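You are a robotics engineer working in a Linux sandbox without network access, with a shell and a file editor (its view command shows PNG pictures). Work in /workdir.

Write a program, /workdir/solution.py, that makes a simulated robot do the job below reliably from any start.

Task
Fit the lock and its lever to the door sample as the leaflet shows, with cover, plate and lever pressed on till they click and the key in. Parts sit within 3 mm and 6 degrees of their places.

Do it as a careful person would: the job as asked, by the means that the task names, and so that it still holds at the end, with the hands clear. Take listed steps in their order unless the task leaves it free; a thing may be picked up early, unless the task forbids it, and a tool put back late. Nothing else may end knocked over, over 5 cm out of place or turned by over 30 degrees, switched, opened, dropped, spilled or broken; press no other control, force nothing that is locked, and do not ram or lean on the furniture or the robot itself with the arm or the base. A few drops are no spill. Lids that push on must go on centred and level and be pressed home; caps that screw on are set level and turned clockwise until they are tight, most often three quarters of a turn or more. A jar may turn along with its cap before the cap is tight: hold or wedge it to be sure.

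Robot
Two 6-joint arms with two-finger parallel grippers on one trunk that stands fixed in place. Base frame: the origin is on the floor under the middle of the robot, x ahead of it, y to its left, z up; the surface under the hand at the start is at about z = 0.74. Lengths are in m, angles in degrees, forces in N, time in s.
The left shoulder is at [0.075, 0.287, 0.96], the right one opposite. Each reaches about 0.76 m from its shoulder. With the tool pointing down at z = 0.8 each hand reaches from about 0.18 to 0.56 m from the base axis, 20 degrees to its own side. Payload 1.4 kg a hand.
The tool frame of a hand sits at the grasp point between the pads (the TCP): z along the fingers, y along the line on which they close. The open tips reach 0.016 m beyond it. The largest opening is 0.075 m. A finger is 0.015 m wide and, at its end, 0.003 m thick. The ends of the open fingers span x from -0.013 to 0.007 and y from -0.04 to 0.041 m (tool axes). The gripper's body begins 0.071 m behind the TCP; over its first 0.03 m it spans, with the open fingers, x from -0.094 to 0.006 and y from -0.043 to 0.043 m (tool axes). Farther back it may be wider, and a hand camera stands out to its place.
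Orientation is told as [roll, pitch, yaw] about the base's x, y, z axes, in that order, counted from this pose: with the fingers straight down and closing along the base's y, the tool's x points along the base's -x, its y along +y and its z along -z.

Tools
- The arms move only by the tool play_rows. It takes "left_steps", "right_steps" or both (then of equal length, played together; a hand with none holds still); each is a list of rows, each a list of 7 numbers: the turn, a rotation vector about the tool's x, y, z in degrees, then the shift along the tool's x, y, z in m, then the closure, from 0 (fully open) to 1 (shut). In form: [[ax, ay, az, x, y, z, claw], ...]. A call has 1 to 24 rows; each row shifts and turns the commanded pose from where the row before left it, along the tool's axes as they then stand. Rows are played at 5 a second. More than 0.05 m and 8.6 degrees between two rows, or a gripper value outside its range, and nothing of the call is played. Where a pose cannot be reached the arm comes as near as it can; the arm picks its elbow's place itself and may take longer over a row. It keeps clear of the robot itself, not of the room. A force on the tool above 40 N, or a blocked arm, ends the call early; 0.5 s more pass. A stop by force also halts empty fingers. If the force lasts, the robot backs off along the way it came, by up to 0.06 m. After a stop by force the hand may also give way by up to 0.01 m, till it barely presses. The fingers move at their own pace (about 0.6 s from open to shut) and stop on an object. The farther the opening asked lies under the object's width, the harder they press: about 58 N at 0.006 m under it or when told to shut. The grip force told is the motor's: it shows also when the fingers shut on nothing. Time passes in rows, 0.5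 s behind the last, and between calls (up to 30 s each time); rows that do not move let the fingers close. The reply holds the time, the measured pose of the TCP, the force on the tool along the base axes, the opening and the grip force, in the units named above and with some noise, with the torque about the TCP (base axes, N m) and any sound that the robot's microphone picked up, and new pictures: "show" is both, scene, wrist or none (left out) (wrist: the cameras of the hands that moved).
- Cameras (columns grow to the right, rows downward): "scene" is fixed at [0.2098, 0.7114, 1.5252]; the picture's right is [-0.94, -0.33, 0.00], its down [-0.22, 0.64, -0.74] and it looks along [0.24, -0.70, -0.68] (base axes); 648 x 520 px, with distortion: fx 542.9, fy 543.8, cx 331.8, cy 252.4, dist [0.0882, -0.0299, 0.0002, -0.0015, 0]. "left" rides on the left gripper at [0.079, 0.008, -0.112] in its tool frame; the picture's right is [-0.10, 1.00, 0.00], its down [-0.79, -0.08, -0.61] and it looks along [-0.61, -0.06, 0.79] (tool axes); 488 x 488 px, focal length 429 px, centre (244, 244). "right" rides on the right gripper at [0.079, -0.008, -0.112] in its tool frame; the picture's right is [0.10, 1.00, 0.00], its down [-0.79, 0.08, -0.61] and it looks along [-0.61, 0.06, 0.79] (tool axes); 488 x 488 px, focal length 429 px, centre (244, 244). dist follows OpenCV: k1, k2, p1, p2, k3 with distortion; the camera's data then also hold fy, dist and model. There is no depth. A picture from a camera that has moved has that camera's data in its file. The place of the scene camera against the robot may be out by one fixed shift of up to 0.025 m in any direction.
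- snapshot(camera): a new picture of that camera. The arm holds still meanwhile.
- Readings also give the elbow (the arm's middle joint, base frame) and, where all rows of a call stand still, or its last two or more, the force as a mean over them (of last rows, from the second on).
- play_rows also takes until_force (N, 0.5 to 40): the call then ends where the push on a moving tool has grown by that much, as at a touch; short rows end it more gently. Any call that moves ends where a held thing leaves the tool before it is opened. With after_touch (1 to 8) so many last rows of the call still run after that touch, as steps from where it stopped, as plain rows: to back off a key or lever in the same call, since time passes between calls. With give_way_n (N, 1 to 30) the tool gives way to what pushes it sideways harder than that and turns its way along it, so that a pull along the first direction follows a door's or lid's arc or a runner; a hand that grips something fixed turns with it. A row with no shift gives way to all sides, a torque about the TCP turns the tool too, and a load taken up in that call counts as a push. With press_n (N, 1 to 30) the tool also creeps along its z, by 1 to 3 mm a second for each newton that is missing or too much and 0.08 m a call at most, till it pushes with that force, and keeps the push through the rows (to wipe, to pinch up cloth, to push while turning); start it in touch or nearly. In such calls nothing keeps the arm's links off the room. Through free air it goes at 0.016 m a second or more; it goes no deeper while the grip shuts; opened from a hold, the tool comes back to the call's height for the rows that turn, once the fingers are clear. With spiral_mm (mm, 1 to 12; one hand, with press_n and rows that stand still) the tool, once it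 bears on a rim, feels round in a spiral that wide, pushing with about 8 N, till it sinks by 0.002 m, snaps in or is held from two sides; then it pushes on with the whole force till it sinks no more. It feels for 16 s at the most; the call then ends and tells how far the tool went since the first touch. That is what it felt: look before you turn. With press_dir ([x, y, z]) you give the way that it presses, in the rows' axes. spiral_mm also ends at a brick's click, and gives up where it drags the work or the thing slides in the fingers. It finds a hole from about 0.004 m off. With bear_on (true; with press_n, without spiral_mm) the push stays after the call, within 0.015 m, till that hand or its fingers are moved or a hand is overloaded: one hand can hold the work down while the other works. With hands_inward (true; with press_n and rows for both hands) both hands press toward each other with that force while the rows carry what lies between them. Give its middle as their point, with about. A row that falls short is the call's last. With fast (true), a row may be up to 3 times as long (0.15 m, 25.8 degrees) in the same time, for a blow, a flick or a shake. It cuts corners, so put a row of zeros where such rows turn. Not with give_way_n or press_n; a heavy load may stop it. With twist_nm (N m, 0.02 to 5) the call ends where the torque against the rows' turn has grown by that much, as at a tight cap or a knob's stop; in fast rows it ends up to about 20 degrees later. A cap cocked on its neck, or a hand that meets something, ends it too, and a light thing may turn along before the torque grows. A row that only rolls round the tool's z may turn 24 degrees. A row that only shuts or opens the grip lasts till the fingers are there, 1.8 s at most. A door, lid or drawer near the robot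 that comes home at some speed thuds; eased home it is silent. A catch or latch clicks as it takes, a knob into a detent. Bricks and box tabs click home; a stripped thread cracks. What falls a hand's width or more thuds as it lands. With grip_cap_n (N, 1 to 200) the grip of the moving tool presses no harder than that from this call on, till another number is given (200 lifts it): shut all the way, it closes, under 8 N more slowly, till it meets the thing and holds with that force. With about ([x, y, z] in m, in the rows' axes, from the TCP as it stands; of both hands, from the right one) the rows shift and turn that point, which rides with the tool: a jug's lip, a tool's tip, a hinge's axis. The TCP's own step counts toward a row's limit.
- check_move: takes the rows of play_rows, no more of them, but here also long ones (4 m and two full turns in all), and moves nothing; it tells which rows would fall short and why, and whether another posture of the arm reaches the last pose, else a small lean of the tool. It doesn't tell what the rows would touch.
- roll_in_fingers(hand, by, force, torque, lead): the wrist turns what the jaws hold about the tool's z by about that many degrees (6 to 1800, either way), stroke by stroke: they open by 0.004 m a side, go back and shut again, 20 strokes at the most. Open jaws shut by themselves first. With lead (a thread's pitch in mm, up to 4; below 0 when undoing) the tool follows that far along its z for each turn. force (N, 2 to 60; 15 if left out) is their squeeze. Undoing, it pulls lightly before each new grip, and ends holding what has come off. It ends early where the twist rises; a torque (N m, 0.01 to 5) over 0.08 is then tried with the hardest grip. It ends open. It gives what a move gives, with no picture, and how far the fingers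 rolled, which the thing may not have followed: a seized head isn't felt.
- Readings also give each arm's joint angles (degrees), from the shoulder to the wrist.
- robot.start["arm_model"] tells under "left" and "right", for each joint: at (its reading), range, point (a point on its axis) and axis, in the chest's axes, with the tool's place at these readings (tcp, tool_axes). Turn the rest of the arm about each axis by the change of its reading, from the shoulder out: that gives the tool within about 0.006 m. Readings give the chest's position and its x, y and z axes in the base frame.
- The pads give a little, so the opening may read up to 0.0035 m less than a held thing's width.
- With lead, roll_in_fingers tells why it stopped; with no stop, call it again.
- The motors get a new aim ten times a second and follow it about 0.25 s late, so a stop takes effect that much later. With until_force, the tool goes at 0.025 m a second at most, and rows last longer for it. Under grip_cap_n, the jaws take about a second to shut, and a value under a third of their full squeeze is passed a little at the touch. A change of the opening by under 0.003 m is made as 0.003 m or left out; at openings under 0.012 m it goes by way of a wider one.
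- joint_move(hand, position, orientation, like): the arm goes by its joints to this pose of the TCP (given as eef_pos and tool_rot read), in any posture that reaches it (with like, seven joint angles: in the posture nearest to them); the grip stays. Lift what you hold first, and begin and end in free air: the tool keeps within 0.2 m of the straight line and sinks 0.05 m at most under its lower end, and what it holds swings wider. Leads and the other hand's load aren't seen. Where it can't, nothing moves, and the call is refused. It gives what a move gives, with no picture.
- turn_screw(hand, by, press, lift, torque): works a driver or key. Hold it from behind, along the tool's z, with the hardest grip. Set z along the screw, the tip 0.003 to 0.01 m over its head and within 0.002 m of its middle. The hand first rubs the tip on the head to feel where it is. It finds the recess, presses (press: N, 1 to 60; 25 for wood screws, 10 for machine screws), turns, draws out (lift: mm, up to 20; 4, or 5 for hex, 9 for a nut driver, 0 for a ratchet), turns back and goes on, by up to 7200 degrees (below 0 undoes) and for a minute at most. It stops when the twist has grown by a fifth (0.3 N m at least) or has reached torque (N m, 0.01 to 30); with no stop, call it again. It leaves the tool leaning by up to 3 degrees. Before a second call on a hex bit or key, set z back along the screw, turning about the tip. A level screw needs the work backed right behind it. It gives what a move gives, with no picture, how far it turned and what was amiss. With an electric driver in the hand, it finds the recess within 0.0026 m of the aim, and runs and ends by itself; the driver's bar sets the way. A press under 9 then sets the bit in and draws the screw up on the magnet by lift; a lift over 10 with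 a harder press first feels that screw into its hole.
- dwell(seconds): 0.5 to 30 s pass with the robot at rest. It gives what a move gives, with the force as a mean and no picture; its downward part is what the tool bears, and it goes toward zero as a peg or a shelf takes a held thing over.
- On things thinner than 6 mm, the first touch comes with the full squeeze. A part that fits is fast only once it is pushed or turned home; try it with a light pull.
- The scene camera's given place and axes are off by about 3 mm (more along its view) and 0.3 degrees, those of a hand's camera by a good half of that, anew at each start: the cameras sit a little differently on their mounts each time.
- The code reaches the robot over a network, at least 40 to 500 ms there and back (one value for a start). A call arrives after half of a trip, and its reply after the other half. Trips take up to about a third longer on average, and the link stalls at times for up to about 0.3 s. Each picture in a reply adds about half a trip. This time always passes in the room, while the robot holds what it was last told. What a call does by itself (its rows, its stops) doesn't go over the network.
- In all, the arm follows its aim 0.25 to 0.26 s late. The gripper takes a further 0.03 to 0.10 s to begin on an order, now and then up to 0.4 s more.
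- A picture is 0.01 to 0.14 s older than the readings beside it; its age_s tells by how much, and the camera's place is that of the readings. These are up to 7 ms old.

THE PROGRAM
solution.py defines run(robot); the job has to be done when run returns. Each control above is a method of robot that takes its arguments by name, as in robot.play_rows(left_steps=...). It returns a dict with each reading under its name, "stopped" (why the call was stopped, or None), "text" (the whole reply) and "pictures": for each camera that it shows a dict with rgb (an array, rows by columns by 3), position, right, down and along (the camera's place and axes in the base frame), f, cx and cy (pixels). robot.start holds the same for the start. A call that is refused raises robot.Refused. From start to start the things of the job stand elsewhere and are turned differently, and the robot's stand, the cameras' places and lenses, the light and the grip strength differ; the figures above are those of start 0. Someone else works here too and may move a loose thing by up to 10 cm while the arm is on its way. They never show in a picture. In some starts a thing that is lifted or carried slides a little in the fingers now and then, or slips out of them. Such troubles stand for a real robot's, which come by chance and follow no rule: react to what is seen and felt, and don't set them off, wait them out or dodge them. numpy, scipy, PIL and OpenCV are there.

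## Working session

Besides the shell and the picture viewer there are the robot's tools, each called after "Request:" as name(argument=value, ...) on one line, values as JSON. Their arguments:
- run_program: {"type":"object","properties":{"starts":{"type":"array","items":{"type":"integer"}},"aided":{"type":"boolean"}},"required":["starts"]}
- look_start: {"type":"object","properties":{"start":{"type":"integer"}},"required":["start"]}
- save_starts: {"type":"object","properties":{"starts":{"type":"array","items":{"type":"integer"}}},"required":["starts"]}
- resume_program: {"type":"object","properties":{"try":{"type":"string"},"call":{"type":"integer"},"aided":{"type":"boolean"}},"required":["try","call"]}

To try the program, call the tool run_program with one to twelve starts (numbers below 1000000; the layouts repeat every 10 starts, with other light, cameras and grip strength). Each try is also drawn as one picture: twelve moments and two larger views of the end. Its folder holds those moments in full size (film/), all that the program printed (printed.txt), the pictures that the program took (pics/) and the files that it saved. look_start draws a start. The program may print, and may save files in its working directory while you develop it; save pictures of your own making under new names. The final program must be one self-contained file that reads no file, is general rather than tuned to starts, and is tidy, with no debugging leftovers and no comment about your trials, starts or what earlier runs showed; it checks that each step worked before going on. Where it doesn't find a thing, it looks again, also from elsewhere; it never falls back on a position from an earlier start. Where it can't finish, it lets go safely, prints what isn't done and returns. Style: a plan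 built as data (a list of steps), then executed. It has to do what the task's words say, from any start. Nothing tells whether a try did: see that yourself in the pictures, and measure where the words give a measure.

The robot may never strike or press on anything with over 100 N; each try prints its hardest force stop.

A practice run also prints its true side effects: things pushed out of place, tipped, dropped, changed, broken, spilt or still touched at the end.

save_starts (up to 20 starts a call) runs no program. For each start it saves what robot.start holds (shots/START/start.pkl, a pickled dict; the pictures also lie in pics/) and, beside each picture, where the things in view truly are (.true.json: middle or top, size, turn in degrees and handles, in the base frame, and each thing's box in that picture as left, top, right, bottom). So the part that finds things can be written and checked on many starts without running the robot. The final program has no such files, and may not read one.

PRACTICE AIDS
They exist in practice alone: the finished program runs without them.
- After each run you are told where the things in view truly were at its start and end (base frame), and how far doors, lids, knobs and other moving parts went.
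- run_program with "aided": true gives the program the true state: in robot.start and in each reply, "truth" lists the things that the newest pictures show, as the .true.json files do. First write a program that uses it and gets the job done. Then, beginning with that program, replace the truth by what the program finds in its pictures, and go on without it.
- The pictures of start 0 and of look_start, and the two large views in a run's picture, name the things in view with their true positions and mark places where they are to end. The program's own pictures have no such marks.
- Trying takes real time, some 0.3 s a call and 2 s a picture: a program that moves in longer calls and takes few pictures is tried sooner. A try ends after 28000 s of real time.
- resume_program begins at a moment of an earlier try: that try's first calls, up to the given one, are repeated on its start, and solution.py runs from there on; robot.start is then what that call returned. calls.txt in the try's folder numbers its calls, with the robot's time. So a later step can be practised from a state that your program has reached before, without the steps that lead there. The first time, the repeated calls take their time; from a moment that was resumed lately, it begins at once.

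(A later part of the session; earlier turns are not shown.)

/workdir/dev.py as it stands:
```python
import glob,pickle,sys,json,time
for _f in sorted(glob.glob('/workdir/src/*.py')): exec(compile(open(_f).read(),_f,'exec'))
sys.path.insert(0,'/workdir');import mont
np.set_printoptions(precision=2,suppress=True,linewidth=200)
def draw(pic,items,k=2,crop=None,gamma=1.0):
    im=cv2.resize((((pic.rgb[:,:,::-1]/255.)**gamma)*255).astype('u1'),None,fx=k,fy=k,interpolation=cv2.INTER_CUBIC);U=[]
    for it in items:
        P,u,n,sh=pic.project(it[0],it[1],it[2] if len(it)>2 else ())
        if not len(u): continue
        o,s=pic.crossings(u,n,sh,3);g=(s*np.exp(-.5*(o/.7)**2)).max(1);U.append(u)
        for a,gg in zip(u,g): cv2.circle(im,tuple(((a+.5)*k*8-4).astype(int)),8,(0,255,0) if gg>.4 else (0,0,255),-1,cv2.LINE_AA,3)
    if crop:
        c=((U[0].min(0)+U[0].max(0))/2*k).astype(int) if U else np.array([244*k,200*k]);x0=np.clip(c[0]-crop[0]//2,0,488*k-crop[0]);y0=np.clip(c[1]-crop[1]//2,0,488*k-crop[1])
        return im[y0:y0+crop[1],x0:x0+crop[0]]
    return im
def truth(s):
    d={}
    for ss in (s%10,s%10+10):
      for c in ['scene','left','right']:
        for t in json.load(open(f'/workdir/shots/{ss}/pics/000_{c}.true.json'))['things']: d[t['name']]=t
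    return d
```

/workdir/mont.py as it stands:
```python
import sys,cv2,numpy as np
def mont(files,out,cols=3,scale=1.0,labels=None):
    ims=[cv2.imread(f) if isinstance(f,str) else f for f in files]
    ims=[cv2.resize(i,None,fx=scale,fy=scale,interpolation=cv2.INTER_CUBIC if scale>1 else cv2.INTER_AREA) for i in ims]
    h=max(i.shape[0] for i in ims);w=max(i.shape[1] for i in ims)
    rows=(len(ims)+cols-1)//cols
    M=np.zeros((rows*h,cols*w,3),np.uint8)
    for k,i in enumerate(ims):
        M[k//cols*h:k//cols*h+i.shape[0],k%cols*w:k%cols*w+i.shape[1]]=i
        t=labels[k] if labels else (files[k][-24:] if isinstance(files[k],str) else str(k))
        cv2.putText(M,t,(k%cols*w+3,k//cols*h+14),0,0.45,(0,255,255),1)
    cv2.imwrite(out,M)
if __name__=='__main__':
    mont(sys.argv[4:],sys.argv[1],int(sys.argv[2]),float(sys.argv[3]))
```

Request:
run_program(starts=[40,41,42,43])

```text
start 40: the program crashed; ended at 411 s after 248 calls; force stops 0; side effects: none; picture: runs/037_start40/film.png
truly, at the start (base frame, m): mortise lock middle [0.563, 0.301, 0.771], turned -96.0 degrees; lock cylinder middle [0.273, -0.304, 0.774], turned 177.0 degrees; square spindle middle [0.561, -0.259, 0.791], turned -92.0 degrees; handle rose middle [0.631, -0.276, 0.769], turned -92.0 degrees; door key middle [0.558, -0.394, 0.772], turned -92.0 degrees; rose cover middle [0.426, 0.177, 0.745], turned -34.0 degrees; keyhole plate middle [0.38, 0.016, 0.744], turned 170.0 degrees; door lever middle [0.675, -0.398, 0.798], turned -92.0 degrees; lock rest middle [0.573, 0.3, 0.752], turned -96.0 degrees
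truly, at the end (base frame, m): mortise lock middle [0.51, -0.055, 0.786], turned -90.0 degrees; lock cylinder middle [0.53, -0.105, 0.786], turned -90.0 degrees; square spindle middle [0.53, -0.025, 0.798], turned -90.0 degrees; door key middle [0.513, -0.455, 0.772], turned -85.0 degrees; rose cover middle [0.53, -0.025, 0.812], turned -81.0 degrees; keyhole plate middle [0.53, -0.105, 0.812], turned -90.0 degrees; door lever middle [0.629, -0.446, 0.798], turned -86.0 degrees; fittings holder middle [0.548, -0.392, 0.768], turned -86.0 degrees
back (most recent call last):
  File "/workdir/src/k_job.py", line 29, in fit
    self.put_in(part, choice)
    ~~~~~~~~~~~^^^^^^^^^^^^^^
  File "/workdir/src/k_job.py", line 44, in put_in
    self.fit_from_above(part, choice.hand, choice.goal)
    ~~~~~~~~~~~~~~~~~~~^^^^^^^^^^^^^^^^^^^^^^^^^^^^^^^^
  File "/workdir/src/k_job.py", line 318, in fit_from_above
    arms.travel(hand, self.over_seat(part, seat @ part.entry, part.standoff + 0.012))
    ~~~~~~~~~~~^^^^^^^^^^^^^^^^^^^^^^^^^^^^^^^^^^^^^^^^^^^^^^^^^^^^^^^^^^^^^^^^^^^^^^
  File "/workdir/src/g_arms.py", line 259, in travel
    reply = self.follow(hand, path + path[-1:])
  File "/workdir/src/g_arms.py", line 158, in follow
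    return self.play(hand, aims, free and not force.any())
           ~~~~~~~~~^^^^^^^^^^^^^^^^^^^^^^^^^^^^^^^^^^^^^^
  File "/workdir/src/g_arms.py", line 141, in play
    reply = self.send(hand, rows[first:first + 24])
  File "/workdir/src/g_arms.py", line 76, in send
    raise Missing("the %s slipped out of the fingers" % name)
<run_path>.Missing: the lever slipped out of the fingers

During handling of the above exception, another exception occurred:

Traceback (most recent call last):
  File "solution.py", line 11, in run
    job.fit(name);checkpoint(job,name)
    ~~~~~~~^^^^^^
  File "/workdir/src/k_job.py", line 35, in fit
    self.recover()
    ~~~~~~~~~~~~^^
  File "/workdir/src/k_job.py", line 52, in recover
    self.lookout.find_again("holder" if self.belief.parent[name] == "holder" else name)
    ~~~~~~~~~~~~~~~~~~~~~~~^^^^^^^^^^^^^^^^^^^^^^^^^^^^^^^^^^^^^^^^^^^^^^^^^^^^^^^^^^^^
  File "/workdir/src/i_search.py", line 122, in find_again
    self.scan(*views[best], [name], (x - 0.16, x + 0.16, y - 0.16, y + 0.16))
    ~~~~~~~~~^^^^^^^^^^^^^^^^^^^^^^^^^^^^^^^^^^^^^^^^^^^^^^^^^^^^^^^^^^^^^^^^
  File "/workdir/src/i_search.py", line 82, in scan
    self.spot(picture, name, area)
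    ~~~~~~~~~^^^^^^^^^^^^^^^^^^^^^
  File "/workdir/src/i_search.py", line 57, in spot
    fits = [fit for fit in self.eyes.candidates(picture, name, area) if self.eyes.convincing(name, fit)
                           ~~~~~~~~~~~~~~~~~~~~^^^^^^^^^^^^^^^^^^^^^
  File "/workdir/src/f_eyes.py", line 92, in candidates
    kind = self.kinds[name]
           ~~~~~~~~~~^^^^^^
KeyError: 'lever'

start 41: the program ran to its end; ended at 174 s after 148 calls; force stops 0; side effects: dl lock is still touched; picture: runs/037_start41/film.png
truly, at the start (base frame, m): mortise lock middle [0.623, 0.281, 0.771], turned -62.0 degrees; lock cylinder middle [0.251, -0.301, 0.774], turned -180.0 degrees; square spindle middle [0.43, -0.368, 0.791], turned -65.0 degrees; handle rose middle [0.5, -0.352, 0.769], turned -65.0 degrees; door key middle [0.487, -0.49, 0.772], turned -65.0 degrees; rose cover middle [0.338, -0.006, 0.745], turned 15.0 degrees; keyhole plate middle [0.376, 0.243, 0.744], turned 157.0 degrees; door lever middle [0.593, -0.441, 0.798], turned -65.0 degrees; fittings holder middle [0.498, -0.419, 0.768], turned -65.0 degrees; lock rest middle [0.631, 0.286, 0.752], turned -62.0 degrees
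truly, at the end (base frame, m): mortise lock middle [0.412, -0.059, 0.861], turned -88.0 degrees; lock cylinder middle [0.251, -0.301, 0.774], turned -180.0 degrees; square spindle middle [0.43, -0.368, 0.791], turned -65.0 degrees; handle rose middle [0.5, -0.352, 0.769], turned -65.0 degrees; door key middle [0.487, -0.49, 0.772], turned -65.0 degrees; rose cover middle [0.338, -0.006, 0.745], turned 15.0 degrees; keyhole plate middle [0.376, 0.243, 0.744], turned 157.0 degrees; door lever middle [0.593, -0.441, 0.798], turned -65.0 degrees; fittings holder middle [0.498, -0.419, 0.768], turned -65.0 degrees; door lock leaflet middle [0.818, -0.094, 0.873], turned -101.0 degrees; lock rest middle [0.634, 0.287, 0.752], turned -62.0 degrees

start 42: the program ran to its end; ended at 639 s after 357 calls; force stops 0; side effects: none; picture: runs/037_start42/film.png
truly, at the start (base frame, m): mortise lock middle [0.456, 0.195, 0.771], turned -84.0 degrees; lock cylinder middle [0.672, -0.509, 0.774], turned 144.0 degrees; square spindle middle [0.379, -0.381, 0.791], turned -72.0 degrees; handle rose middle [0.45, -0.374, 0.769], turned -72.0 degrees; door key middle [0.421, -0.51, 0.772], turned -72.0 degrees; rose cover middle [0.57, 0.202, 0.745], turned -119.0 degrees; keyhole plate middle [0.354, -0.072, 0.744], turned 92.0 degrees; door lever middle [0.532, -0.473, 0.798], turned -72.0 degrees; fittings holder middle [0.44, -0.44, 0.768], turned -72.0 degrees; lock rest middle [0.466, 0.196, 0.752], turned -84.0 degrees
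truly, at the end (base frame, m): mortise lock middle [0.51, -0.105, 0.786], turned -90.0 degrees; lock cylinder middle [0.53, -0.155, 0.786], turned -89.0 degrees; square spindle middle [0.53, -0.075, 0.798], turned -90.0 degrees; handle rose middle [0.53, -0.075, 0.806], turned -90.0 degrees; door key middle [0.421, -0.51, 0.772], turned -72.0 degrees; rose cover middle [0.53, -0.075, 0.812], turned -146.0 degrees; keyhole plate middle [0.53, -0.155, 0.812], turned -89.0 degrees; door lever middle [0.532, -0.473, 0.798], turned -72.0 degrees; door lock leaflet middle [0.784, -0.049, 0.873], turned -94.0 degrees; fittings holder middle [0.44, -0.44, 0.768], turned -72.0 degrees; drain grate middle [0.431, 0.435, 0.76], turned -90.0 degrees; grate rest middle [0.431, 0.435, 0.749], turned -90.0 degrees; lock rest middle [0.466, 0.196, 0.752], turned -84.0 degrees; drain frame middle [0.435, 0.565, 0.76], turned -90.0 degrees; dip tube middle [0.535, 0.432, 0.761], turned -90.0 degrees; trap cup middle [0.542, 0.515, 0.772], turned -90.0 degrees

start 43: the program ran to its end; ended at 415 s after 181 calls; force stops 0; side effects: none; picture: runs/037_start43/film.png
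truly, at the start (base frame, m): mortise lock middle [0.61, 0.215, 0.771], turned -94.0 degrees; lock cylinder middle [0.596, -0.238, 0.774], turned -128.0 degrees; square spindle middle [0.437, -0.283, 0.791], turned -88.0 degrees; handle rose middle [0.507, -0.295, 0.769], turned -88.0 degrees; door key middle [0.442, -0.417, 0.772], turned -88.0 degrees; rose cover middle [0.458, 0.278, 0.745], turned 146.0 degrees; keyhole plate middle [0.345, -0.101, 0.744], turned -118.0 degrees; door lever middle [0.558, -0.413, 0.798], turned -88.0 degrees; fittings holder middle [0.479, -0.356, 0.768], turned -88.0 degrees; lock rest middle [0.62, 0.215, 0.752], turned -94.0 degrees
truly, at the end (base frame, m): mortise lock middle [0.51, -0.055, 0.786], turned -90.0 degrees; lock cylinder middle [0.592, -0.303, 0.747], turned 176.0 degrees; square spindle middle [0.437, -0.283, 0.791], turned -88.0 degrees; handle rose middle [0.507, -0.295, 0.769], turned -88.0 degrees; door key middle [0.442, -0.417, 0.772], turned -88.0 degrees; rose cover middle [0.458, 0.278, 0.745], turned 146.0 degrees; keyhole plate middle [0.345, -0.101, 0.744], turned -118.0 degrees; door lever middle [0.558, -0.413, 0.798], turned -88.0 degrees; fittings holder middle [0.479, -0.356, 0.768], turned -88.0 degrees; drain grate middle [0.431, 0.485, 0.76], turned -90.0 degrees
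```

```bash
cd /workdir && cat tmp/lg.sh; for s in 40 41 42 43; do echo == $s; grep -E "TAKE|MISSING|MOVED|SETBACK|AGAIN|CHECKPOINT|heard|left the|DONE" runs/037_start$s/log.txt | cut -c1-220 | head -40; done
```

```text
#!/bin/bash
# lg.sh RUN 'from pattern' [n]
grep -v -E "settle|dwell" /workdir/runs/$1/log.txt | sed -n "/$2/,\$p" | head -${3:-60} | sed 's/  */ /g; s/\[ /[/g' | cut -c1-${4:-150}
== 40
 66.9 CHECKPOINT 16 survey
 66.9 TAKE lock left 29.120021320200213 [ 9.4  0.  -3.4] 0.02087793619704199
 87.0 CHECKPOINT 29 held lock
127.2 CHECKPOINT 54 lock
127.2 TAKE cylinder right 16.53248681148017 [ 4.2  0.  -9.1] 0.033
152.4 CHECKPOINT 68 held cylinder
183.4 CHECKPOINT 89 cylinder
183.4 TAKE spindle right 13.358666043704892 [ 6.4  0.  -7.7] 0.008
198.0 CHECKPOINT 101 held spindle
222.6 CHECKPOINT 118 spindle
222.6 TAKE rose right 13.608031263579726 [ 6.2  1.7 -7.7] 0.05
237.8 CHECKPOINT 130 held rose
272.3 CHECKPOINT 155 rose
272.3 TAKE cover right 13.966670816075126 [ 3.2  5.6 -7.7] 0.054
292.5 CHECKPOINT 167 held cover
318.4 CALL 186 play_rows {} F [0.9, 1.1, 6.4] heard: snap
325.0 CHECKPOINT 191 cover
325.0 TAKE plate right 13.94672802328353 [ 2.5  4.3 -8.7] 0.054
341.8 CHECKPOINT 203 held plate
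371.1 CALL 223 play_rows {} F [-2.9, -1.7, 5.4] heard: snap
377.4 CHECKPOINT 228 plate
377.4 TAKE lever right 14.795651202984633 [ 6.4  0.  -7.7] 0.019
395.0 CHECKPOINT 242 held lever
399.1 CALL 243 play_rows {} F [-0.8, 0.1, -1.7] heard: thud | stopped in row 18 (right hand): the held thing left the tool; the commanded pose is now the measured one
399.1 MISSING the lever slipped out of the fingers
== 41
 59.4 CHECKPOINT 16 survey
 59.4 TAKE lock left 17.38221265075764 [ 9.6  0.  -2.8] 0.02012586559517347
 78.5 CHECKPOINT 27 held lock
174.4 SETBACK the lock does not go into the mortise
== 42
169.0 CHECKPOINT 60 survey
169.0 TAKE lock left 32.67971296633374 [ 9.2  2.1 -3.3] 0.02087793619704199
188.2 CHECKPOINT 71 held lock
235.9 CHECKPOINT 100 lock
235.9 TAKE cylinder right 20.61758575148898 [ 0.   8.2 -5.7] 0.017
265.8 CHECKPOINT 117 held cylinder
304.9 CHECKPOINT 141 cylinder
304.9 TAKE spindle right 12.474026166352365 [ 5.   0.  -8.7] 0.008
322.4 CHECKPOINT 153 held spindle
352.2 CHECKPOINT 173 spindle
352.2 TAKE rose right 12.244361047822757 [ 4.8  1.3 -8.7] 0.05
370.3 CHECKPOINT 185 held rose
399.1 CHECKPOINT 205 rose
399.1 TAKE cover left 14.916359708343776 [ 6.2 -1.7 -7.7] 0.054
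424.5 CHECKPOINT 219 held cover
460.7 CALL 243 play_rows {} F [1.0, -0.5, 6.1] heard: snap
467.8 CHECKPOINT 248 cover
467.8 TAKE plate right 14.623767610375888 [ 0.   2.6 -9.7] 0.054
495.6 CHECKPOINT 263 held plate
548.4 AGAIN
591.9 AGAIN
630.1 CALL 351 play_rows {} F [2.8, 1.2, 5.3] heard: snap
636.8 CHECKPOINT 356 plate
636.8 TAKE lever right 13.745951176963633 [ 5.7  0.  -8.2] 0.019
638.7 CALL 357 play_rows {} F [1.6, -1.2, -0.9] stopped in row 4 (right hand): the held thing left the tool; the commanded pose is now the measured one
638.7 SETBACK the right hand was stopped on its way: stopped in row 4 (right hand): the held thing left the tool; the commanded pose is now the measured one
== 43
 85.4 CHECKPOINT 22 survey
 85.4 TAKE lock left 22.13566760851216 [ 9.5  0.7 -3.1] 0.020510080373786942
109.8 CHECKPOINT 35 held lock
156.7 CHECKPOINT 60 lock
156.7 TAKE cylinder right 15.690554953544058 [ 0.   5.7 -8.2] 0.017
189.9 CHECKPOINT 75 held cylinder
191.9 CALL 76 play_rows {} F [0.1, -0.1, -1.4] stopped in row 6 (right hand): the held thing left the tool; the commanded pose is now the measured one
191.9 MISSING the cylinder slipped out of the fingers
414.4 SETBACK could not find the cylinder
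```

```bash
cd /workdir && tmp/lg.sh 037_start42 'held plate' 130 170 | grep -v "pic.*door" | tail -75; tail -12 runs/037_start42/calls.txt | cut -c1-200
```

```text
495.6 CHECKPOINT 263 held plate
509.0 pic 68 r plate 0.68/133 s3 [0. 0.1 0.5 1. -1. 0.1]
513.6 pic 69 r plate 0.69/134 s3 [0. 0. 0.3 0.6 -0.5 0.1]
517.4 pic 70 r plate 0.70/134 s1 [0. 0. 0.1 0.3 -0.3 0. ]
522.0 off [-0.2 2. 7.7] [-12.3 0.2 -0.1]
523.5 off [0.8 -2. 3.6] [-13.1 -0. -0.2]
525.6 off [0.7 -0.2 1.2] [-0.1 -0.4 -0.3]
525.6 off [0.7 -0.2 1.2] [-0.1 -0.4 -0.3]
525.6 off [0.7 -0.2 1.2] [-0.1 -0.4 -0.3]
528.4 shove 12
528.4 off [1.6 0.6 1.7] [0.4 -0.3 0.3]
531.5 shove 16
531.5 off [1.1 -0.4 1. ] [0.1 -0.4 0.2]
534.8 shove 20
534.8 off [0.6 0.4 0.9] [-0. -0.4 0.2]
538.3 shove 24
538.3 off [0. 0.8 1.4] [0.1 -0.1 0. ]
541.9 shove 28
541.9 off [-0.2 1. 1.1] [0.5 -0.3 0.4]
545.2 CALL 293 play_rows {} F [3.3, -0.7, 1.8] stopped in row 7 (right hand): the arm was blocked (hand on something outside); the commanded pose is now the measured one
545.2 shove 32
545.2 off [0.8 -0.1 0.1] [0.2 -0.9 0.3]
548.4 CALL 295 play_rows {} F [-0.6, 1.0, -0.3] stopped in row 6 (right hand): the arm was blocked (hand on something outside); the commanded pose is now the measured one
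548.4 shove 35
548.4 AGAIN
549.9 off [0. -0.3 -0.5] [0.6 -0.5 -0.1]
554.6 pic 71 r plate 0.73/122 s1 [-0. 1. 0.9 -1. -0.1 -0.2]
558.8 pic 72 r plate 0.73/130 s2 [-0. -0.1 -0.3 -0.8 -0.2 -0.1]
561.5 pic 73 r plate 0.73/129 s1 [0. -0.1 -0.2 -0.4 0. -0.1]
564.9 off [-1.8 0.9 6.5] [-12.2 0.2 0.2]
566.4 off [0.8 -1.6 4.5] [-12.3 -0.4 -0.1]
568.4 off [0.7 -0.6 1.1] [-0.3 -0.9 0.6]
568.4 off [0.7 -0.6 1.1] [-0.3 -0.9 0.6]
568.4 off [0.7 -0.6 1.1] [-0.3 -0.9 0.6]
571.3 shove 12
571.3 off [1.9 -0.7 2.4] [0.3 -0.6 0.2]
574.4 shove 16
574.4 off [0.8 -0.9 1.2] [0.4 -1. 0.5]
577.6 shove 20
577.6 off [1.4 -1.1 1.2] [0.4 -1.9 0.6]
581.1 shove 24
581.1 off [1.5 -1.4 2.4] [0.3 -1. 0.6]
584.7 shove 28
584.7 off [2. -1.8 1.6] [0.2 -1.4 1. ]
588.6 shove 32
588.6 off [1.7 -1.3 1.3] [0.4 -1.7 1. ]
591.9 CALL 324 play_rows {} F [2.9, 1.2, 0.8] stopped in row 6 (right hand): the arm was blocked (hand on something outside); the commanded pose is now the measured one
591.9 shove 35
591.9 AGAIN
593.4 off [-0. 0.9 0.5] [1.5 -1.3 1.3]
597.9 pic 74 r plate 0.82/112 s1 [0. 0.3 0.6 -1.5 -0.3 0.1]
602.1 pic 75 r plate 0.79/120 s0 [-0. 0. 0. -0.4 0.1 -0.1]
605.8 pic 76 r plate 0.79/112 s1 [-0. 0. -0.1 -0.4 0. -0. ]
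611.7 off [1.4 3. 13.8] [-11.8 -0.7 0.1]
613.2 off [1. -1.5 12.1] [-12.9 -0.6 0. ]
615.2 off [0.8 -1.8 9. ] [-1.1 -0.9 0.3]
615.2 off [0.8 -1.8 9. ] [-1.1 -0.9 0.3]
617.1 off [1.4 -1.3 3.3] [-0. -1.4 0.1]
617.1 off [0.2 -1.3 3.3] [-0. -1.4 0.1]
619.9 shove 12
619.9 off [0.9 -1.5 2.7] [0.2 -1.2 0.1]
623.0 shove 16
623.0 off [0.7 -1.1 2.2] [0.4 -1.5 0.7]
626.1 shove 20
626.1 off [0.8 -1.6 2.7] [0.2 -1.3 0.8]
630.1 CALL 351 play_rows {} F [2.8, 1.2, 5.3] heard: snap
630.1 shove 24
635.1 pic 77 r plate 0.77/133 s5 [-0.8 -1.8 -2.7 -0.7 0.3 0.4]
635.1 off [-0.2 -0.2 -1.1] [-0.3 0.1 0.5]
636.8 CHECKPOINT 356 plate
636.8 TAKE lever right 13.745951176963633 [5.7 0. -8.2] 0.019
638.7 CALL 357 play_rows {} F [1.6, -1.2, -0.9] stopped in row 4 (right hand): the held thing left the tool; the commanded pose is now the measured one
638.7 SETBACK the right hand was stopped on its way: stopped in row 4 (right hand): the held thing left the tool; the commanded pose is now the measured one
346 621.3 s play_rows
347 623.0 s play_rows
348 624.5 s play_rows
349 626.1 s play_rows
350 627.6 s play_rows
351 630.1 s play_rows
352 631.6 s play_rows
353 633.0 s play_rows
354 635.1 s play_rows
355 635.3 s snapshot
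356 636.8 s dwell
357 638.7 s play_rows
```

View /workdir/runs/037_start42/film.png

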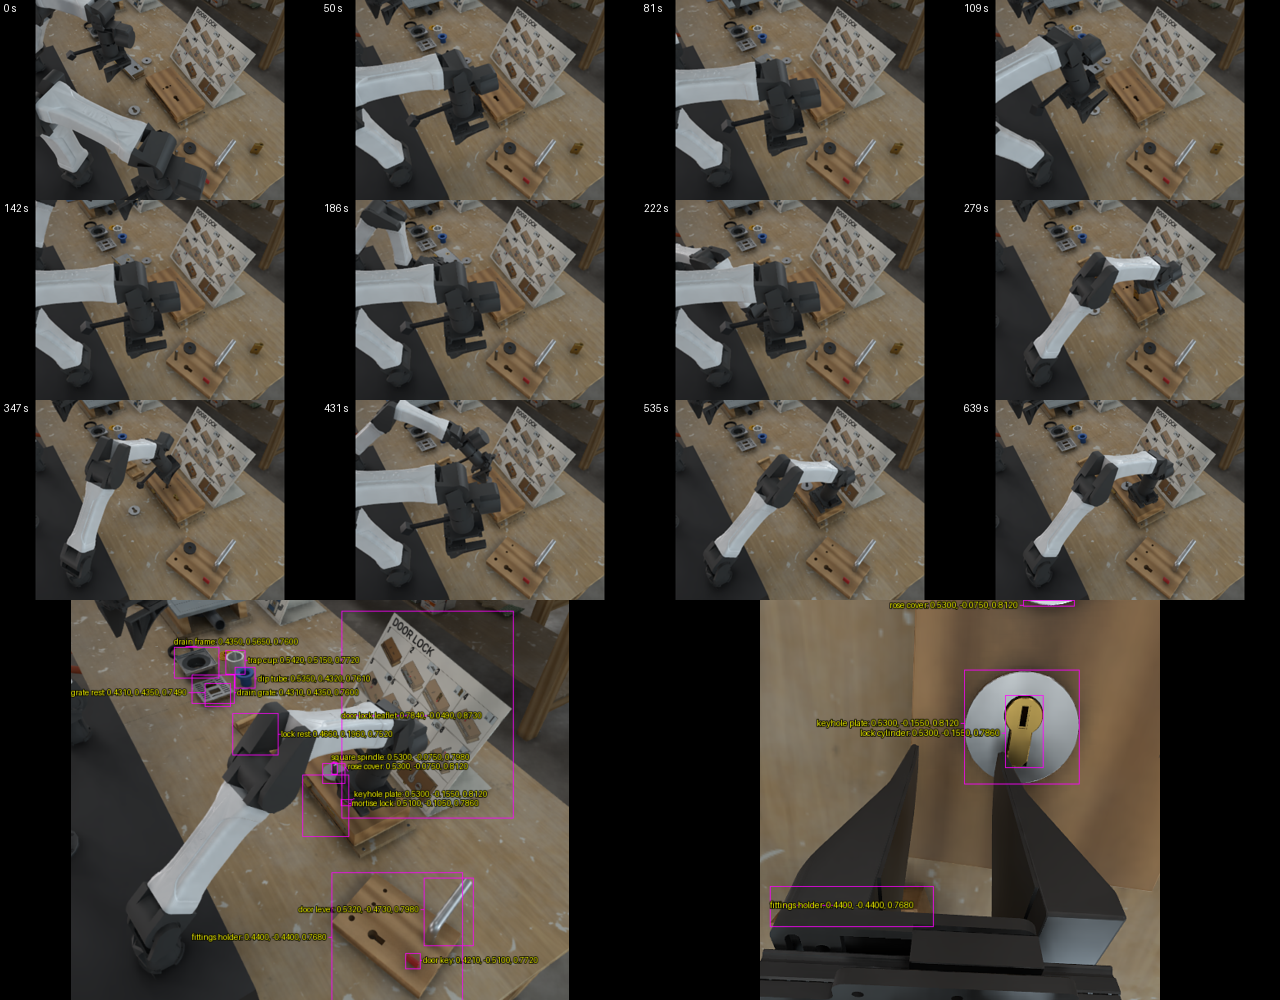

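```bash
cd /workdir && sed -n '/TAKE cylinder/,/MISSING/p' runs/037_start43/log.txt | sed 's/  */ /g; s/\[ /[/g' | cut -c1-150 | head -50; echo; sed -n '/TAKE lever/,/MISSING/p' runs/037_start40/log.txt | sed 's/  */ /g; s/\[ /[/g' | cut -c1-150 | head -30; echo; tmp/lg.sh 037_start41 'TAKE lock' 60
```

```text
156.7 TAKE cylinder right 15.690554953544058 [0. 5.7 -8.2] 0.017
171.5 pic 18 r door 0.73/189/0.90 s1 [-0.4 -0.5 -1.8 -0.2 0.1 0. ]
171.5 pic 18 r cylinder 0.62/116 s5 [-0.4 0.2 -0.4 0.2 -0. 1. ]
175.0 pic 19 r door 0.46/80 s1 [-0.1 -0.3 0.3 -0.1 -0. -0.1]
175.0 pic 19 r cylinder 0.55/158 s6 [-0.3 0.8 -0.1 -0.2 0.1 0.7]
179.8 settle [-2.3 0.6 -3.9] [-0.1 0.1 -0.1]
181.0 settle [-0.4 1.4 0.6] [-0.3 0.1 0. ]
181.0 pic 20 r door 0.63/50 s3 [-0. -0.7 -0.1 -0.2 0. -0.2]
181.0 pic 20 r cylinder 0.52/202 s13 [0. -0.8 0.6 -0.6 0.1 0.2]
181.0 settle [-0.7 1.7 2.4] [-0.3 -0.3 -0. ]
184.1 settle [0. 0.4 0.9] [-0.2 0.2 -0.1]
185.7 closed 16.099999999999998 17.0
187.5 weight 1.795143199740248
187.5 pic 21 r door 0.37/76 s1 [-0.6 -0. -0.8 -0.1 0. 0.1]
187.5 pic 21 r cylinder 0.54/175 s1 [-0.9 -0.6 0.1 -0.6 -0.6 -0.1]
187.5 in hand [0.3 -0.3 1.5 -0.7 -0.4 0.5]
189.9 CALL 75 dwell {'seconds': 0.5} F [-0.3, 0.3, -3.0] 
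189.9 CHECKPOINT 75 held cylinder
191.9 CALL 76 play_rows {} F [0.1, -0.1, -1.4] stopped in row 6 (right hand): the held thing left the tool; the commanded pose is now the measured one
191.9 MISSING the cylinder slipped out of the fingers

377.4 TAKE lever right 14.795651202984633 [6.4 0. -7.7] 0.019
381.1 pic 55 r holder 0.85/41 s3 [-0.1 1.8 -0.1 0.2 0. 0.2]
381.1 pic 55 r lever 0.52/149 s2 [1.2 1.1 -0.2 0.3 0. 0.3]
383.3 pic 56 r holder 0.85/39 s2 [-0.3 1.3 -0.4 0.1 0.1 0.1]
383.3 pic 56 r lever 0.72/151 s6 [2.3 0.5 -1.2 0.2 -0.5 -0.1]
386.6 settle [-4. 0.6 -3.6] [-0. -0.2 0.1]
387.6 settle [0.3 0.7 0.3] [-0.1 0.1 -0.2]
387.6 pic 57 r holder 0.81/46 s1 [-0.2 0.6 -0.2 0.1 0. 0. ]
387.6 pic 57 r lever 0.86/173 s8 [-1.6 -0.4 1.6 -0.1 0.4 0.1]
387.6 settle [0.5 0.7 2.2] [-0.1 -0.2 -0. ]
389.0 settle [1.7 0.8 1.6] [-0.1 0.2 -0.1]
390.0 settle [0.8 -0.7 0.9] [-0.1 0.2 -0.1]
391.4 closed 18.3 19.0
393.6 weight 3.8673311347302497
393.6 pic 58 r holder 0.24/64/0.05 s8 [0.5 -1.9 0.7 -0. -0.1 0. ]
393.6 pic 58 r lever 0.85/106 s0 [-0.2 -0.5 0.4 0.1 0.1 -0. ]
393.6 in hand [-0. 0. 0.9 -0. 0.1 0. ]
395.0 CALL 242 dwell {'seconds': 0.5} F [0.5, -0.2, -7.4] 
395.0 CHECKPOINT 242 held lever
399.1 CALL 243 play_rows {} F [-0.8, 0.1, -1.7] heard: thud | stopped in row 18 (right hand): the held thing left the tool; the commanded pose is now 
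399.1 MISSING the lever slipped out of the fingers

 59.4 TAKE lock left 17.38221265075764 [9.6 0. -2.8] 0.02012586559517347
 68.3 pic 7 l lock 0.67/302/0.76 s1 [-0.8 2.1 -3.7 0.1 0.1 0.3]
 72.4 pic 8 l lock 0.62/225/0.82 s3 [-0.5 0.5 -0.1 0. -0.2 0. ]
 74.3 closed 19.8 20.12586559517347
 76.7 weight 4.515677297432822
 76.7 pic 9 l lock 0.75/103 s102 [6.9 -6. -9.6 0.5 12.7 1.8]
 76.7 in hand [6.9 -1.8 -7.6 -13. -2. -0. ]
 78.5 CHECKPOINT 27 held lock
 84.1 CALL 28 play_rows {} F [-1.5, 3.7, 0.3] left hand out of reach, approached as far as the arm can: row 24 (row 24: the arm would meet the robot's
 84.9 CALL 29 play_rows {} F [-0.8, 2.1, -0.5] left hand out of reach, approached as far as the arm can: row 1 (row 1: the arm would meet the robot's 
 84.9 pic 10 l door 0.85/206/0.89 s16 [0. 4.1 -2.4 0.3 0.6 0.1]
 84.9 pic 10 l lock 0.73/94 s16 [-2.4 2.3 0.1 -0.4 0.5 -1.9]
 86.2 CALL 31 play_rows {} F [-1.2, 1.0, -1.1] left hand out of reach, approached as far as the arm can: row 1 (row 1: the arm would meet the robot's 
 86.2 pic 11 l door 0.84/237/0.88 s3 [-0.7 0.5 0. 0. 0.3 -0. ]
 86.2 pic 11 l lock 0.79/93 s4 [-1.1 1. 0. -0.1 0. -0.3]
 87.4 CALL 33 play_rows {} F [-0.3, 0.9, -0.2] left hand out of reach, approached as far as the arm can: row 1 (row 1: the arm would meet the robot's 
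 88.3 CALL 34 play_rows {} F [-1.2, 1.2, -0.5] left hand out of reach, approached as far as the arm can: row 1 (row 1: the arm would meet the robot's 
 88.3 corner [-16.5 -8.7 75.3] [-3.3 2.5 0.6]
 89.1 CALL 35 play_rows {} F [-1.2, 1.2, -0.4] left hand out of reach, approached as far as the arm can: row 1 (row 1: the arm would meet the robot's 
 89.1 corner [-16.5 -8.7 75.3] [-3.3 2.5 0.6]
 89.9 CALL 36 play_rows {} F [-0.3, 2.1, -0.8] left hand out of reach, approached as far as the arm can: row 1 (row 1: the arm would meet the robot's 
 89.9 corner [-16.5 -8.7 75.3] [-3.3 2.5 0.6]
 90.7 CALL 37 play_rows {} F [-1.4, 1.6, -0.7] left hand out of reach, approached as far as the arm can: row 1 (row 1: the arm would meet the robot's 
 90.7 corner [-16.5 -8.7 75.3] [-3.3 2.5 0.6]
 91.5 CALL 38 play_rows {} F [-1.6, 2.1, 0.1] left hand out of reach, approached as far as the arm can: row 1 (row 1: the arm would meet the robot's b
 91.5 corner [-16.5 -8.7 75.3] [-3.3 2.5 0.6]
 92.3 CALL 39 play_rows {} F [-0.9, 0.6, 0.0] left hand out of reach, approached as far as the arm can: row 1 (row 1: the arm would meet the robot's b
 92.3 corner [-16.5 -8.7 75.3] [-3.3 2.5 0.6]
 93.1 CALL 40 play_rows {} F [-0.8, 0.8, -0.5] left hand out of reach, approached as far as the arm can: row 1 (row 1: the arm would meet the robot's 
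 93.1 corner [-16.5 -8.7 75.3] [-3.3 2.5 0.6]
 93.9 CALL 41 play_rows {} F [-0.3, 1.1, -0.6] left hand out of reach, approached as far as the arm can: row 1 (row 1: the arm would meet the robot's 
 93.9 corner [-16.5 -8.8 75.7] [-3.3 2.4 0.6]
 94.7 CALL 42 play_rows {} F [-0.3, 1.1, -0.2] left hand out of reach, approached as far as the arm can: row 1 (row 1: the arm would meet the robot's 
 94.7 corner [-16.5 -8.8 75.7] [-3.3 2.4 0.6]
 95.5 CALL 43 play_rows {} F [-1.3, 1.8, -1.0] left hand out of reach, approached as far as the arm can: row 1 (row 1: the arm would meet the robot's 
 95.5 corner [-16.5 -8.8 75.7] [-3.3 2.4 0.6]
 96.4 CALL 44 play_rows {} F [-1.8, 1.5, -0.4] left hand out of reach, approached as far as the arm can: row 1 (row 1: the arm would meet the robot's 
 96.4 corner [-16.5 -8.8 75.7] [-3.3 2.4 0.6]
 97.2 CALL 45 play_rows {} F [-0.9, 1.6, -1.5] left hand out of reach, approached as far as the arm can: row 1 (row 1: the arm would meet the robot's 
 97.2 corner [-16.5 -8.8 75.7] [-3.3 2.4 0.6]
 98.0 CALL 46 play_rows {} F [-1.2, 1.7, -0.8] left hand out of reach, approached as far as the arm can: row 1 (row 1: the arm would meet the robot's 
 98.0 corner [-16.4 -9. 75.6] [-3.3 2.4 0.6]
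 98.0 pic 12 l door 0.84/235/0.88 s2 [-0.5 0.2 -0.1 0. 0.2 -0.1]
 98.0 pic 12 l lock 0.79/96 s1 [-0.6 0.6 0. -0. 0. 0. ]
 99.3 CALL 48 play_rows {} F [-1.8, 1.4, -0.9] left hand out of reach, approached as far as the arm can: row 1 (row 1: the arm would meet the robot's 
 99.3 pic 13 l door 0.85/234/0.89 s1 [-0.3 0.2 -0. 0. 0.1 -0. ]
 99.3 pic 13 l lock 0.80/96 s1 [-0.4 0.4 0. 0. 0. -0. ]
100.4 CALL 50 play_rows {} F [0.0, 0.9, -0.8] left hand out of reach, approached as far as the arm can: row 1 (row 1: the arm would meet the robot's b
101.2 CALL 51 play_rows {} F [-1.4, 1.3, -0.4] left hand out of reach, approached as far as the arm can: row 1 (row 1: the arm would meet the robot's 
101.2 corner [-16.6 -8.2 75.2] [-3.3 2.3 0.7]
102.0 CALL 52 play_rows {} F [-0.2, 1.3, -0.2] left hand out of reach, approached as far as the arm can: row 1 (row 1: the arm would meet the robot's 
102.0 corner [-16.6 -8.2 75.2] [-3.3 2.3 0.7]
102.8 CALL 53 play_rows {} F [-1.2, 1.0, -1.3] left hand out of reach, approached as far as the arm can: row 1 (row 1: the arm would meet the robot's 
102.8 corner [-16.6 -8.2 75.3] [-3.3 2.3 0.7]
103.6 CALL 54 play_rows {} F [-1.8, 0.9, -0.9] left hand out of reach, approached as far as the arm can: row 1 (row 1: the arm would meet the robot's 
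103.6 corner [-16.6 -8.2 75.3] [-3.3 2.3 0.7]
104.4 CALL 55 play_rows {} F [-0.5, 2.1, -1.2] left hand out of reach, approached as far as the arm can: row 1 (row 1: the arm would meet the robot's 
104.4 corner [-16.6 -8.2 75.3] [-3.3 2.3 0.7]
105.2 CALL 56 play_rows {} F [-0.8, 0.6, -0.6] left hand out of reach, approached as far as the arm can: row 1 (row 1: the arm would meet the robot's 
105.2 corner [-16.6 -8.2 75.3] [-3.3 2.3 0.7]
```

View /workdir/runs/037_start40/film.png

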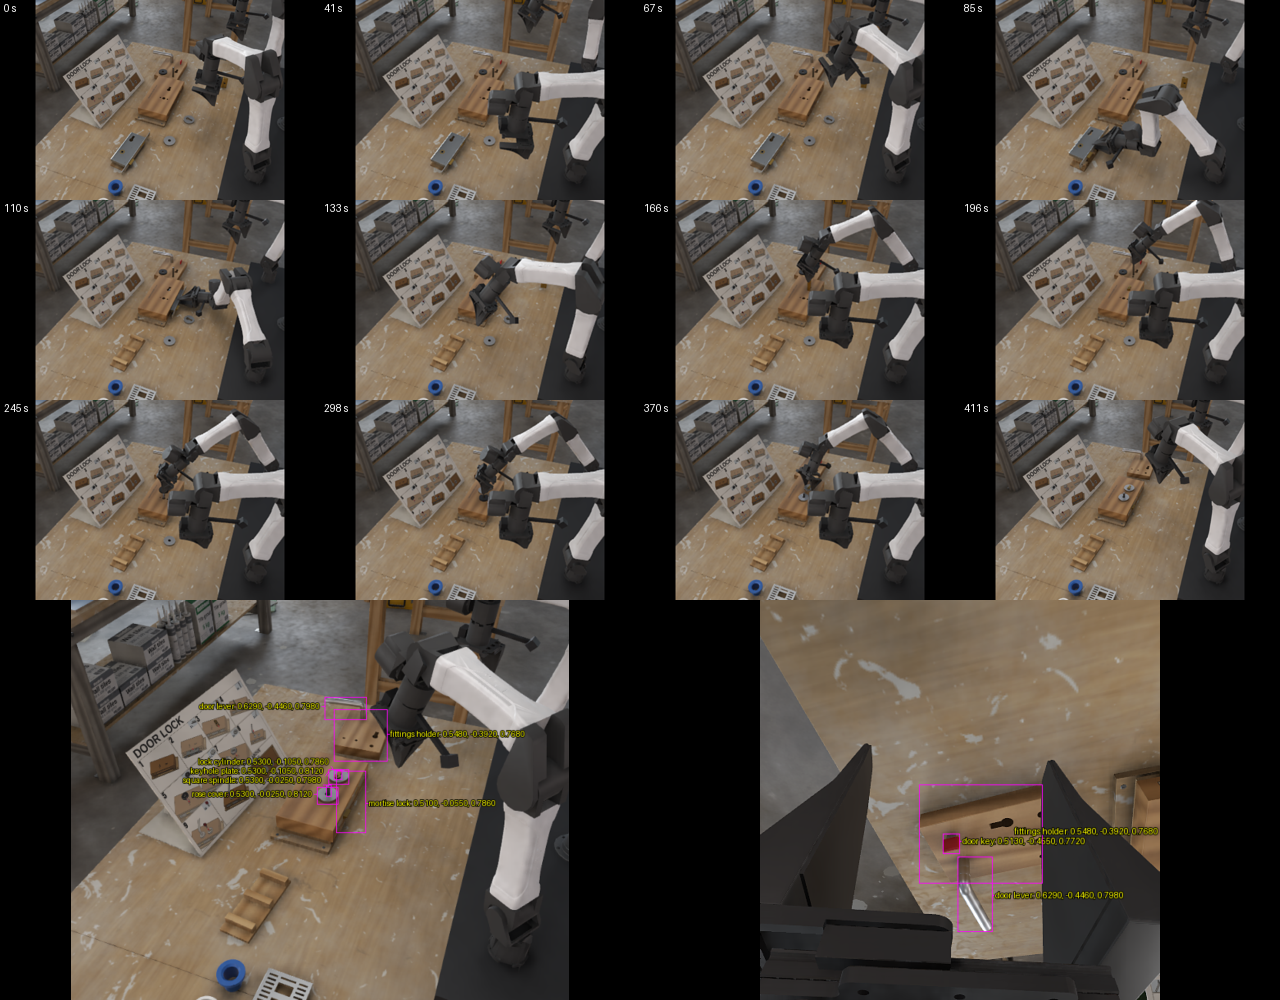

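```bash
cd /workdir && python mont.py tmp/m.png 3 0.6 runs/037_start40/dbg/05[5-8].jpg runs/037_start41/dbg/00[89].jpg; grep -h -B12 weight runs/03*/log.txt | grep -E "TAKE lever|weight" | awk '{print $2,$3}' | tr '\n' ';' | cut -c1-900; for r in runs/03[07]_start*; do grep -A25 "TAKE lever" $r/log.txt | grep -E "weight"; done; grep -h "true\|truly" runs/037_start40/*.txt | head -3 | cut -c1-300
```

```text
weight 4.556436504754633;weight 3.6337559613918247;weight 0.019917500432748907;weight 0.7496242536440757;weight 0.5167070142758784;weight 0.6110749554188261;weight 0.4260778067603277;TAKE lever;weight 1.2838360644444144;weight 3.314418003094724;weight 4.315502042890268;weight 4.42155260856384;weight 3.291347886874068;weight 0.5385440537618535;weight 0.5130863288290984;weight 0.3334084958387499;weight 1.529814824740898;TAKE lever;weight 1.3975798581867949;weight 0.9685388904585963;weight 1.8888867076152764;weight 4.532408884444323;weight 3.2335681799657072;weight 0.681569807488233;weight 0.01037177492099376;weight 0.7242418355314596;weight 1.545443934852955;weight 3.8673311347302497;weight 4.515677297432822;weight 4.72345564132209;weight 2.0721636787373336;weight 0.5209665508069818;weight 0.48123271665259826;weight -0.1921798738536991;weight 1.6667267839260145;weight 4.499098521472399;wei
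484.8 weight 1.2838360644444144
493.0 weight 1.3975798581867949
393.6 weight 3.8673311347302497
```

View /workdir/tmp/m.png

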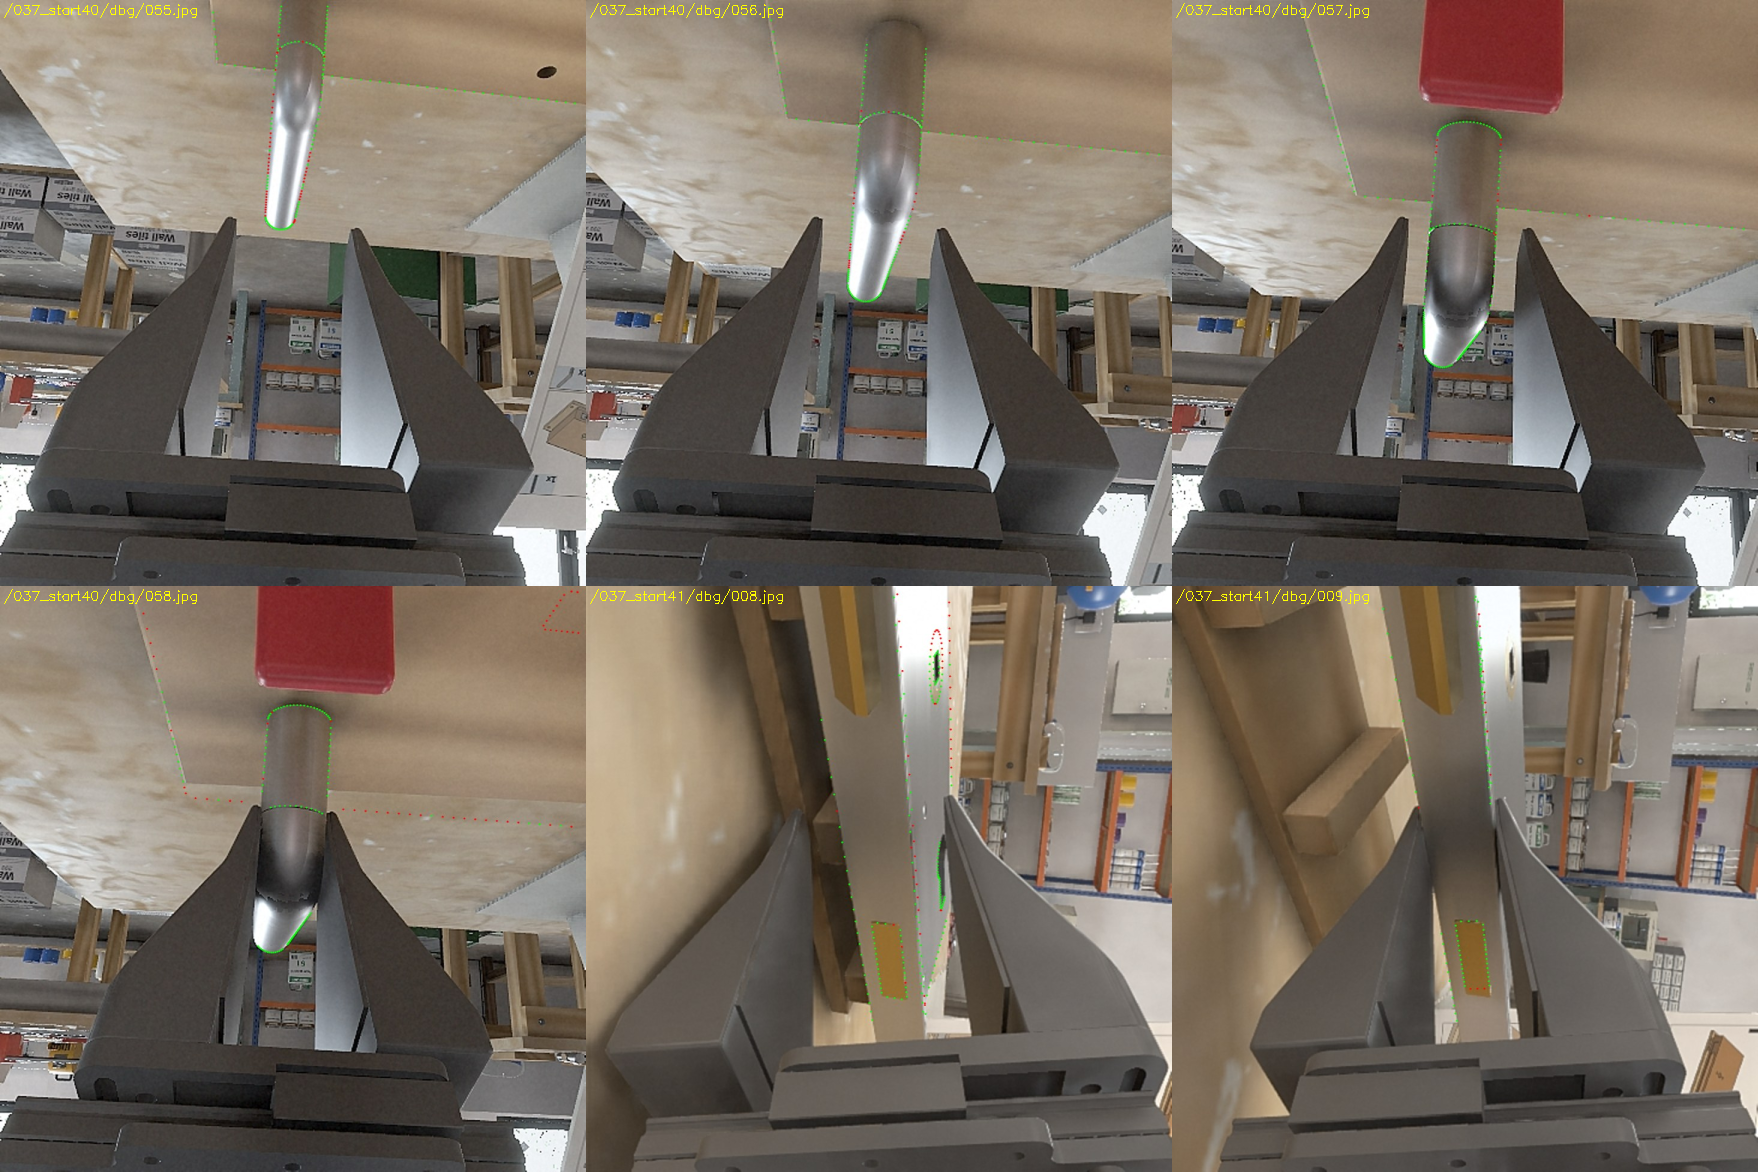

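```bash
cd /workdir && grep -l "left the tool" runs/*/log.txt; grep -H "in hand" runs/0[1-3]*/log.txt | sed 's/runs\///; s/\/log.txt//; s/  */ /g' | python3 -c "
import sys,re
n=0
for l in sys.stdin:
    v=[float(x) for x in re.findall(r'-?\d+\.?\d*',l.split('hand')[1])]
    n+=1
    if max(abs(x) for x in v)>3.2: print(l.strip())
print(n)"; grep -B6 -A3 "left the tool" runs/017_start27/log.txt runs/030_start37/log.txt | cut -c1-200 | sed 's/  */ /g'; ls runs/037_start43/ runs/037_start43/film; cat tmp/raw.py
```

```text
runs/017_start27/log.txt
runs/030_start37/log.txt
runs/037_start40/log.txt
runs/037_start42/log.txt
runs/037_start43/log.txt
017_start27:115.9 in hand [-1.9 -1.9 -1.2 -4.9 0. 0.1]
017_start27:118.9 in hand [-2.3 -1.9 -1.5 -4.8 0.6 0.1]
029_start33: 97.8 in hand [ 1.5 -0.7 -1.5 -4.4 -0.4 -0.5]
029_start37: 78.0 in hand [-0.2 -0.7 -1.3 -3.3 0.5 0.3]
029_start39: 98.5 in hand [ 1.5 -0.6 -0.4 -4.5 0.1 0.1]
030_start37: 75.6 in hand [-1. -0.6 -0.2 -4.5 0.8 0.2]
030_start37:484.8 in hand [11.6 0.2 3.7 3.3 -0.8 -0.8]
030_start39: 98.5 in hand [ 0.8 -0.6 -0.3 -4.6 -0.1 -0.5]
030_start39:493.0 in hand [-2.3 0.2 0.6 0.7 4.4 0.9]
037_start40: 85.2 in hand [ 0.1 -1.1 -1.1 -5.6 0.1 0.1]
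037_start41: 76.7 in hand [ 6.9 -1.8 -7.6 -13. -2. -0. ]
037_start42:186.2 in hand [-1. -1. -0.3 -6.8 0.9 -1.7]
037_start42:493.6 in hand [ 0.1 -0.1 -1.6 0.3 3.7 0.3]
037_start43:107.5 in hand [ 0.8 -0.5 -0.8 -4.3 -0.3 -0.4]
56
runs/017_start27/log.txt-115.9 closed 19.3 21.03282902509931 50.7
runs/017_start27/log.txt-115.9 pic 13 l lock 0.51/170/0.63 s18 [ 0.4 -0.3 -5.3 -0.3 4.8 -0.3]
runs/017_start27/log.txt-115.9 in hand [-1.9 -1.9 -1.2 -4.9 0. 0.1]
runs/017_start27/log.txt-118.9 weight 4.331826749081982
runs/017_start27/log.txt-118.9 pic 14 l lock 0.48/169/0.74 s0 [ 0.7 -0.2 -0.2 -0.2 -0.1 -0.5]
runs/017_start27/log.txt-118.9 in hand [-2.3 -1.9 -1.5 -4.8 0.6 0.1]
runs/017_start27/log.txt:124.1 CALL 38 play_rows {} F [-0.2, 0.5, 0.8] heard: thud | stopped in row 16 (left hand): the held thing left the tool; the commanded pose is now the measured one
--
runs/030_start37/log.txt-355.0 closed 52.4 54.0
runs/030_start37/log.txt-356.6 weight 0.6110749554188261
runs/030_start37/log.txt-356.6 pic 52 r plate 0.71/146 s1 [ 1.4 0.1 0.4 -0.2 -0.1 -0.5]
runs/030_start37/log.txt-356.6 in hand [ 1.2 -0.1 -0.3 -0.3 0. -0.3]
runs/030_start37/log.txt-358.1 CALL 214 dwell {'seconds': 0.5} F [0.8, 0.5, -0.5] 
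runs/030_start37/log.txt-358.1 CHECKPOINT 214 held plate
runs/030_start37/log.txt:360.8 CALL 215 play_rows {} F [-0.9, -1.7, 0.9] heard: thud | stopped in row 8 (right hand): the held thing left the tool; the commanded pose is now the measured one
runs/030_start37/log.txt-360.8 MISSING the plate slipped out of the fingers
runs/030_start37/log.txt-372.1 pic 53 l door 0.84/130 s1 [ 0.8 -0.3 0.5 0.1 -0.1 0. ]
runs/030_start37/log.txt-372.1 pic 53 l plate 0.86/167/0.92 s-1 NEW
runs/037_start43/:
calls.txt
ck_22.pkl
ck_35.pkl
ck_60.pkl
ck_75.pkl
dbg
film
film.png
log.txt
pics
printed.txt
raw
solution.py

runs/037_start43/film:
00_0s.png
01_39s.png
02_75s.png
03_92s.png
04_110s.png
05_138s.png
06_166s.png
07_209s.png
08_252s.png
09_299s.png
10_371s.png
11_415s.png
exec(open('/workdir/dev.py').read());exec(open('/workdir/harness.py').read())
Eyes.open_picture=_open
def note(*w): pass
def raw(run,n):
    hand,data,S=pickle.load(open(glob.glob(f'/workdir/runs/{run}*/raw/{n:03d}.pkl')[0],'rb'));job=restore(S)
    return job,job.eyes.open_picture(hand,data)
def zoom(pic,c,w,h,k,gamma=.8):
    im=((pic.rgb[:,:,::-1]/255.)**gamma*255).astype('u1');x0=int(np.clip(c[0]-w//2,0,488-w));y0=int(np.clip(c[1]-h//2,0,488-h))
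    return cv2.resize(im[y0:y0+h,x0:x0+w],None,fx=k,fy=k,interpolation=cv2.INTER_CUBIC)
```

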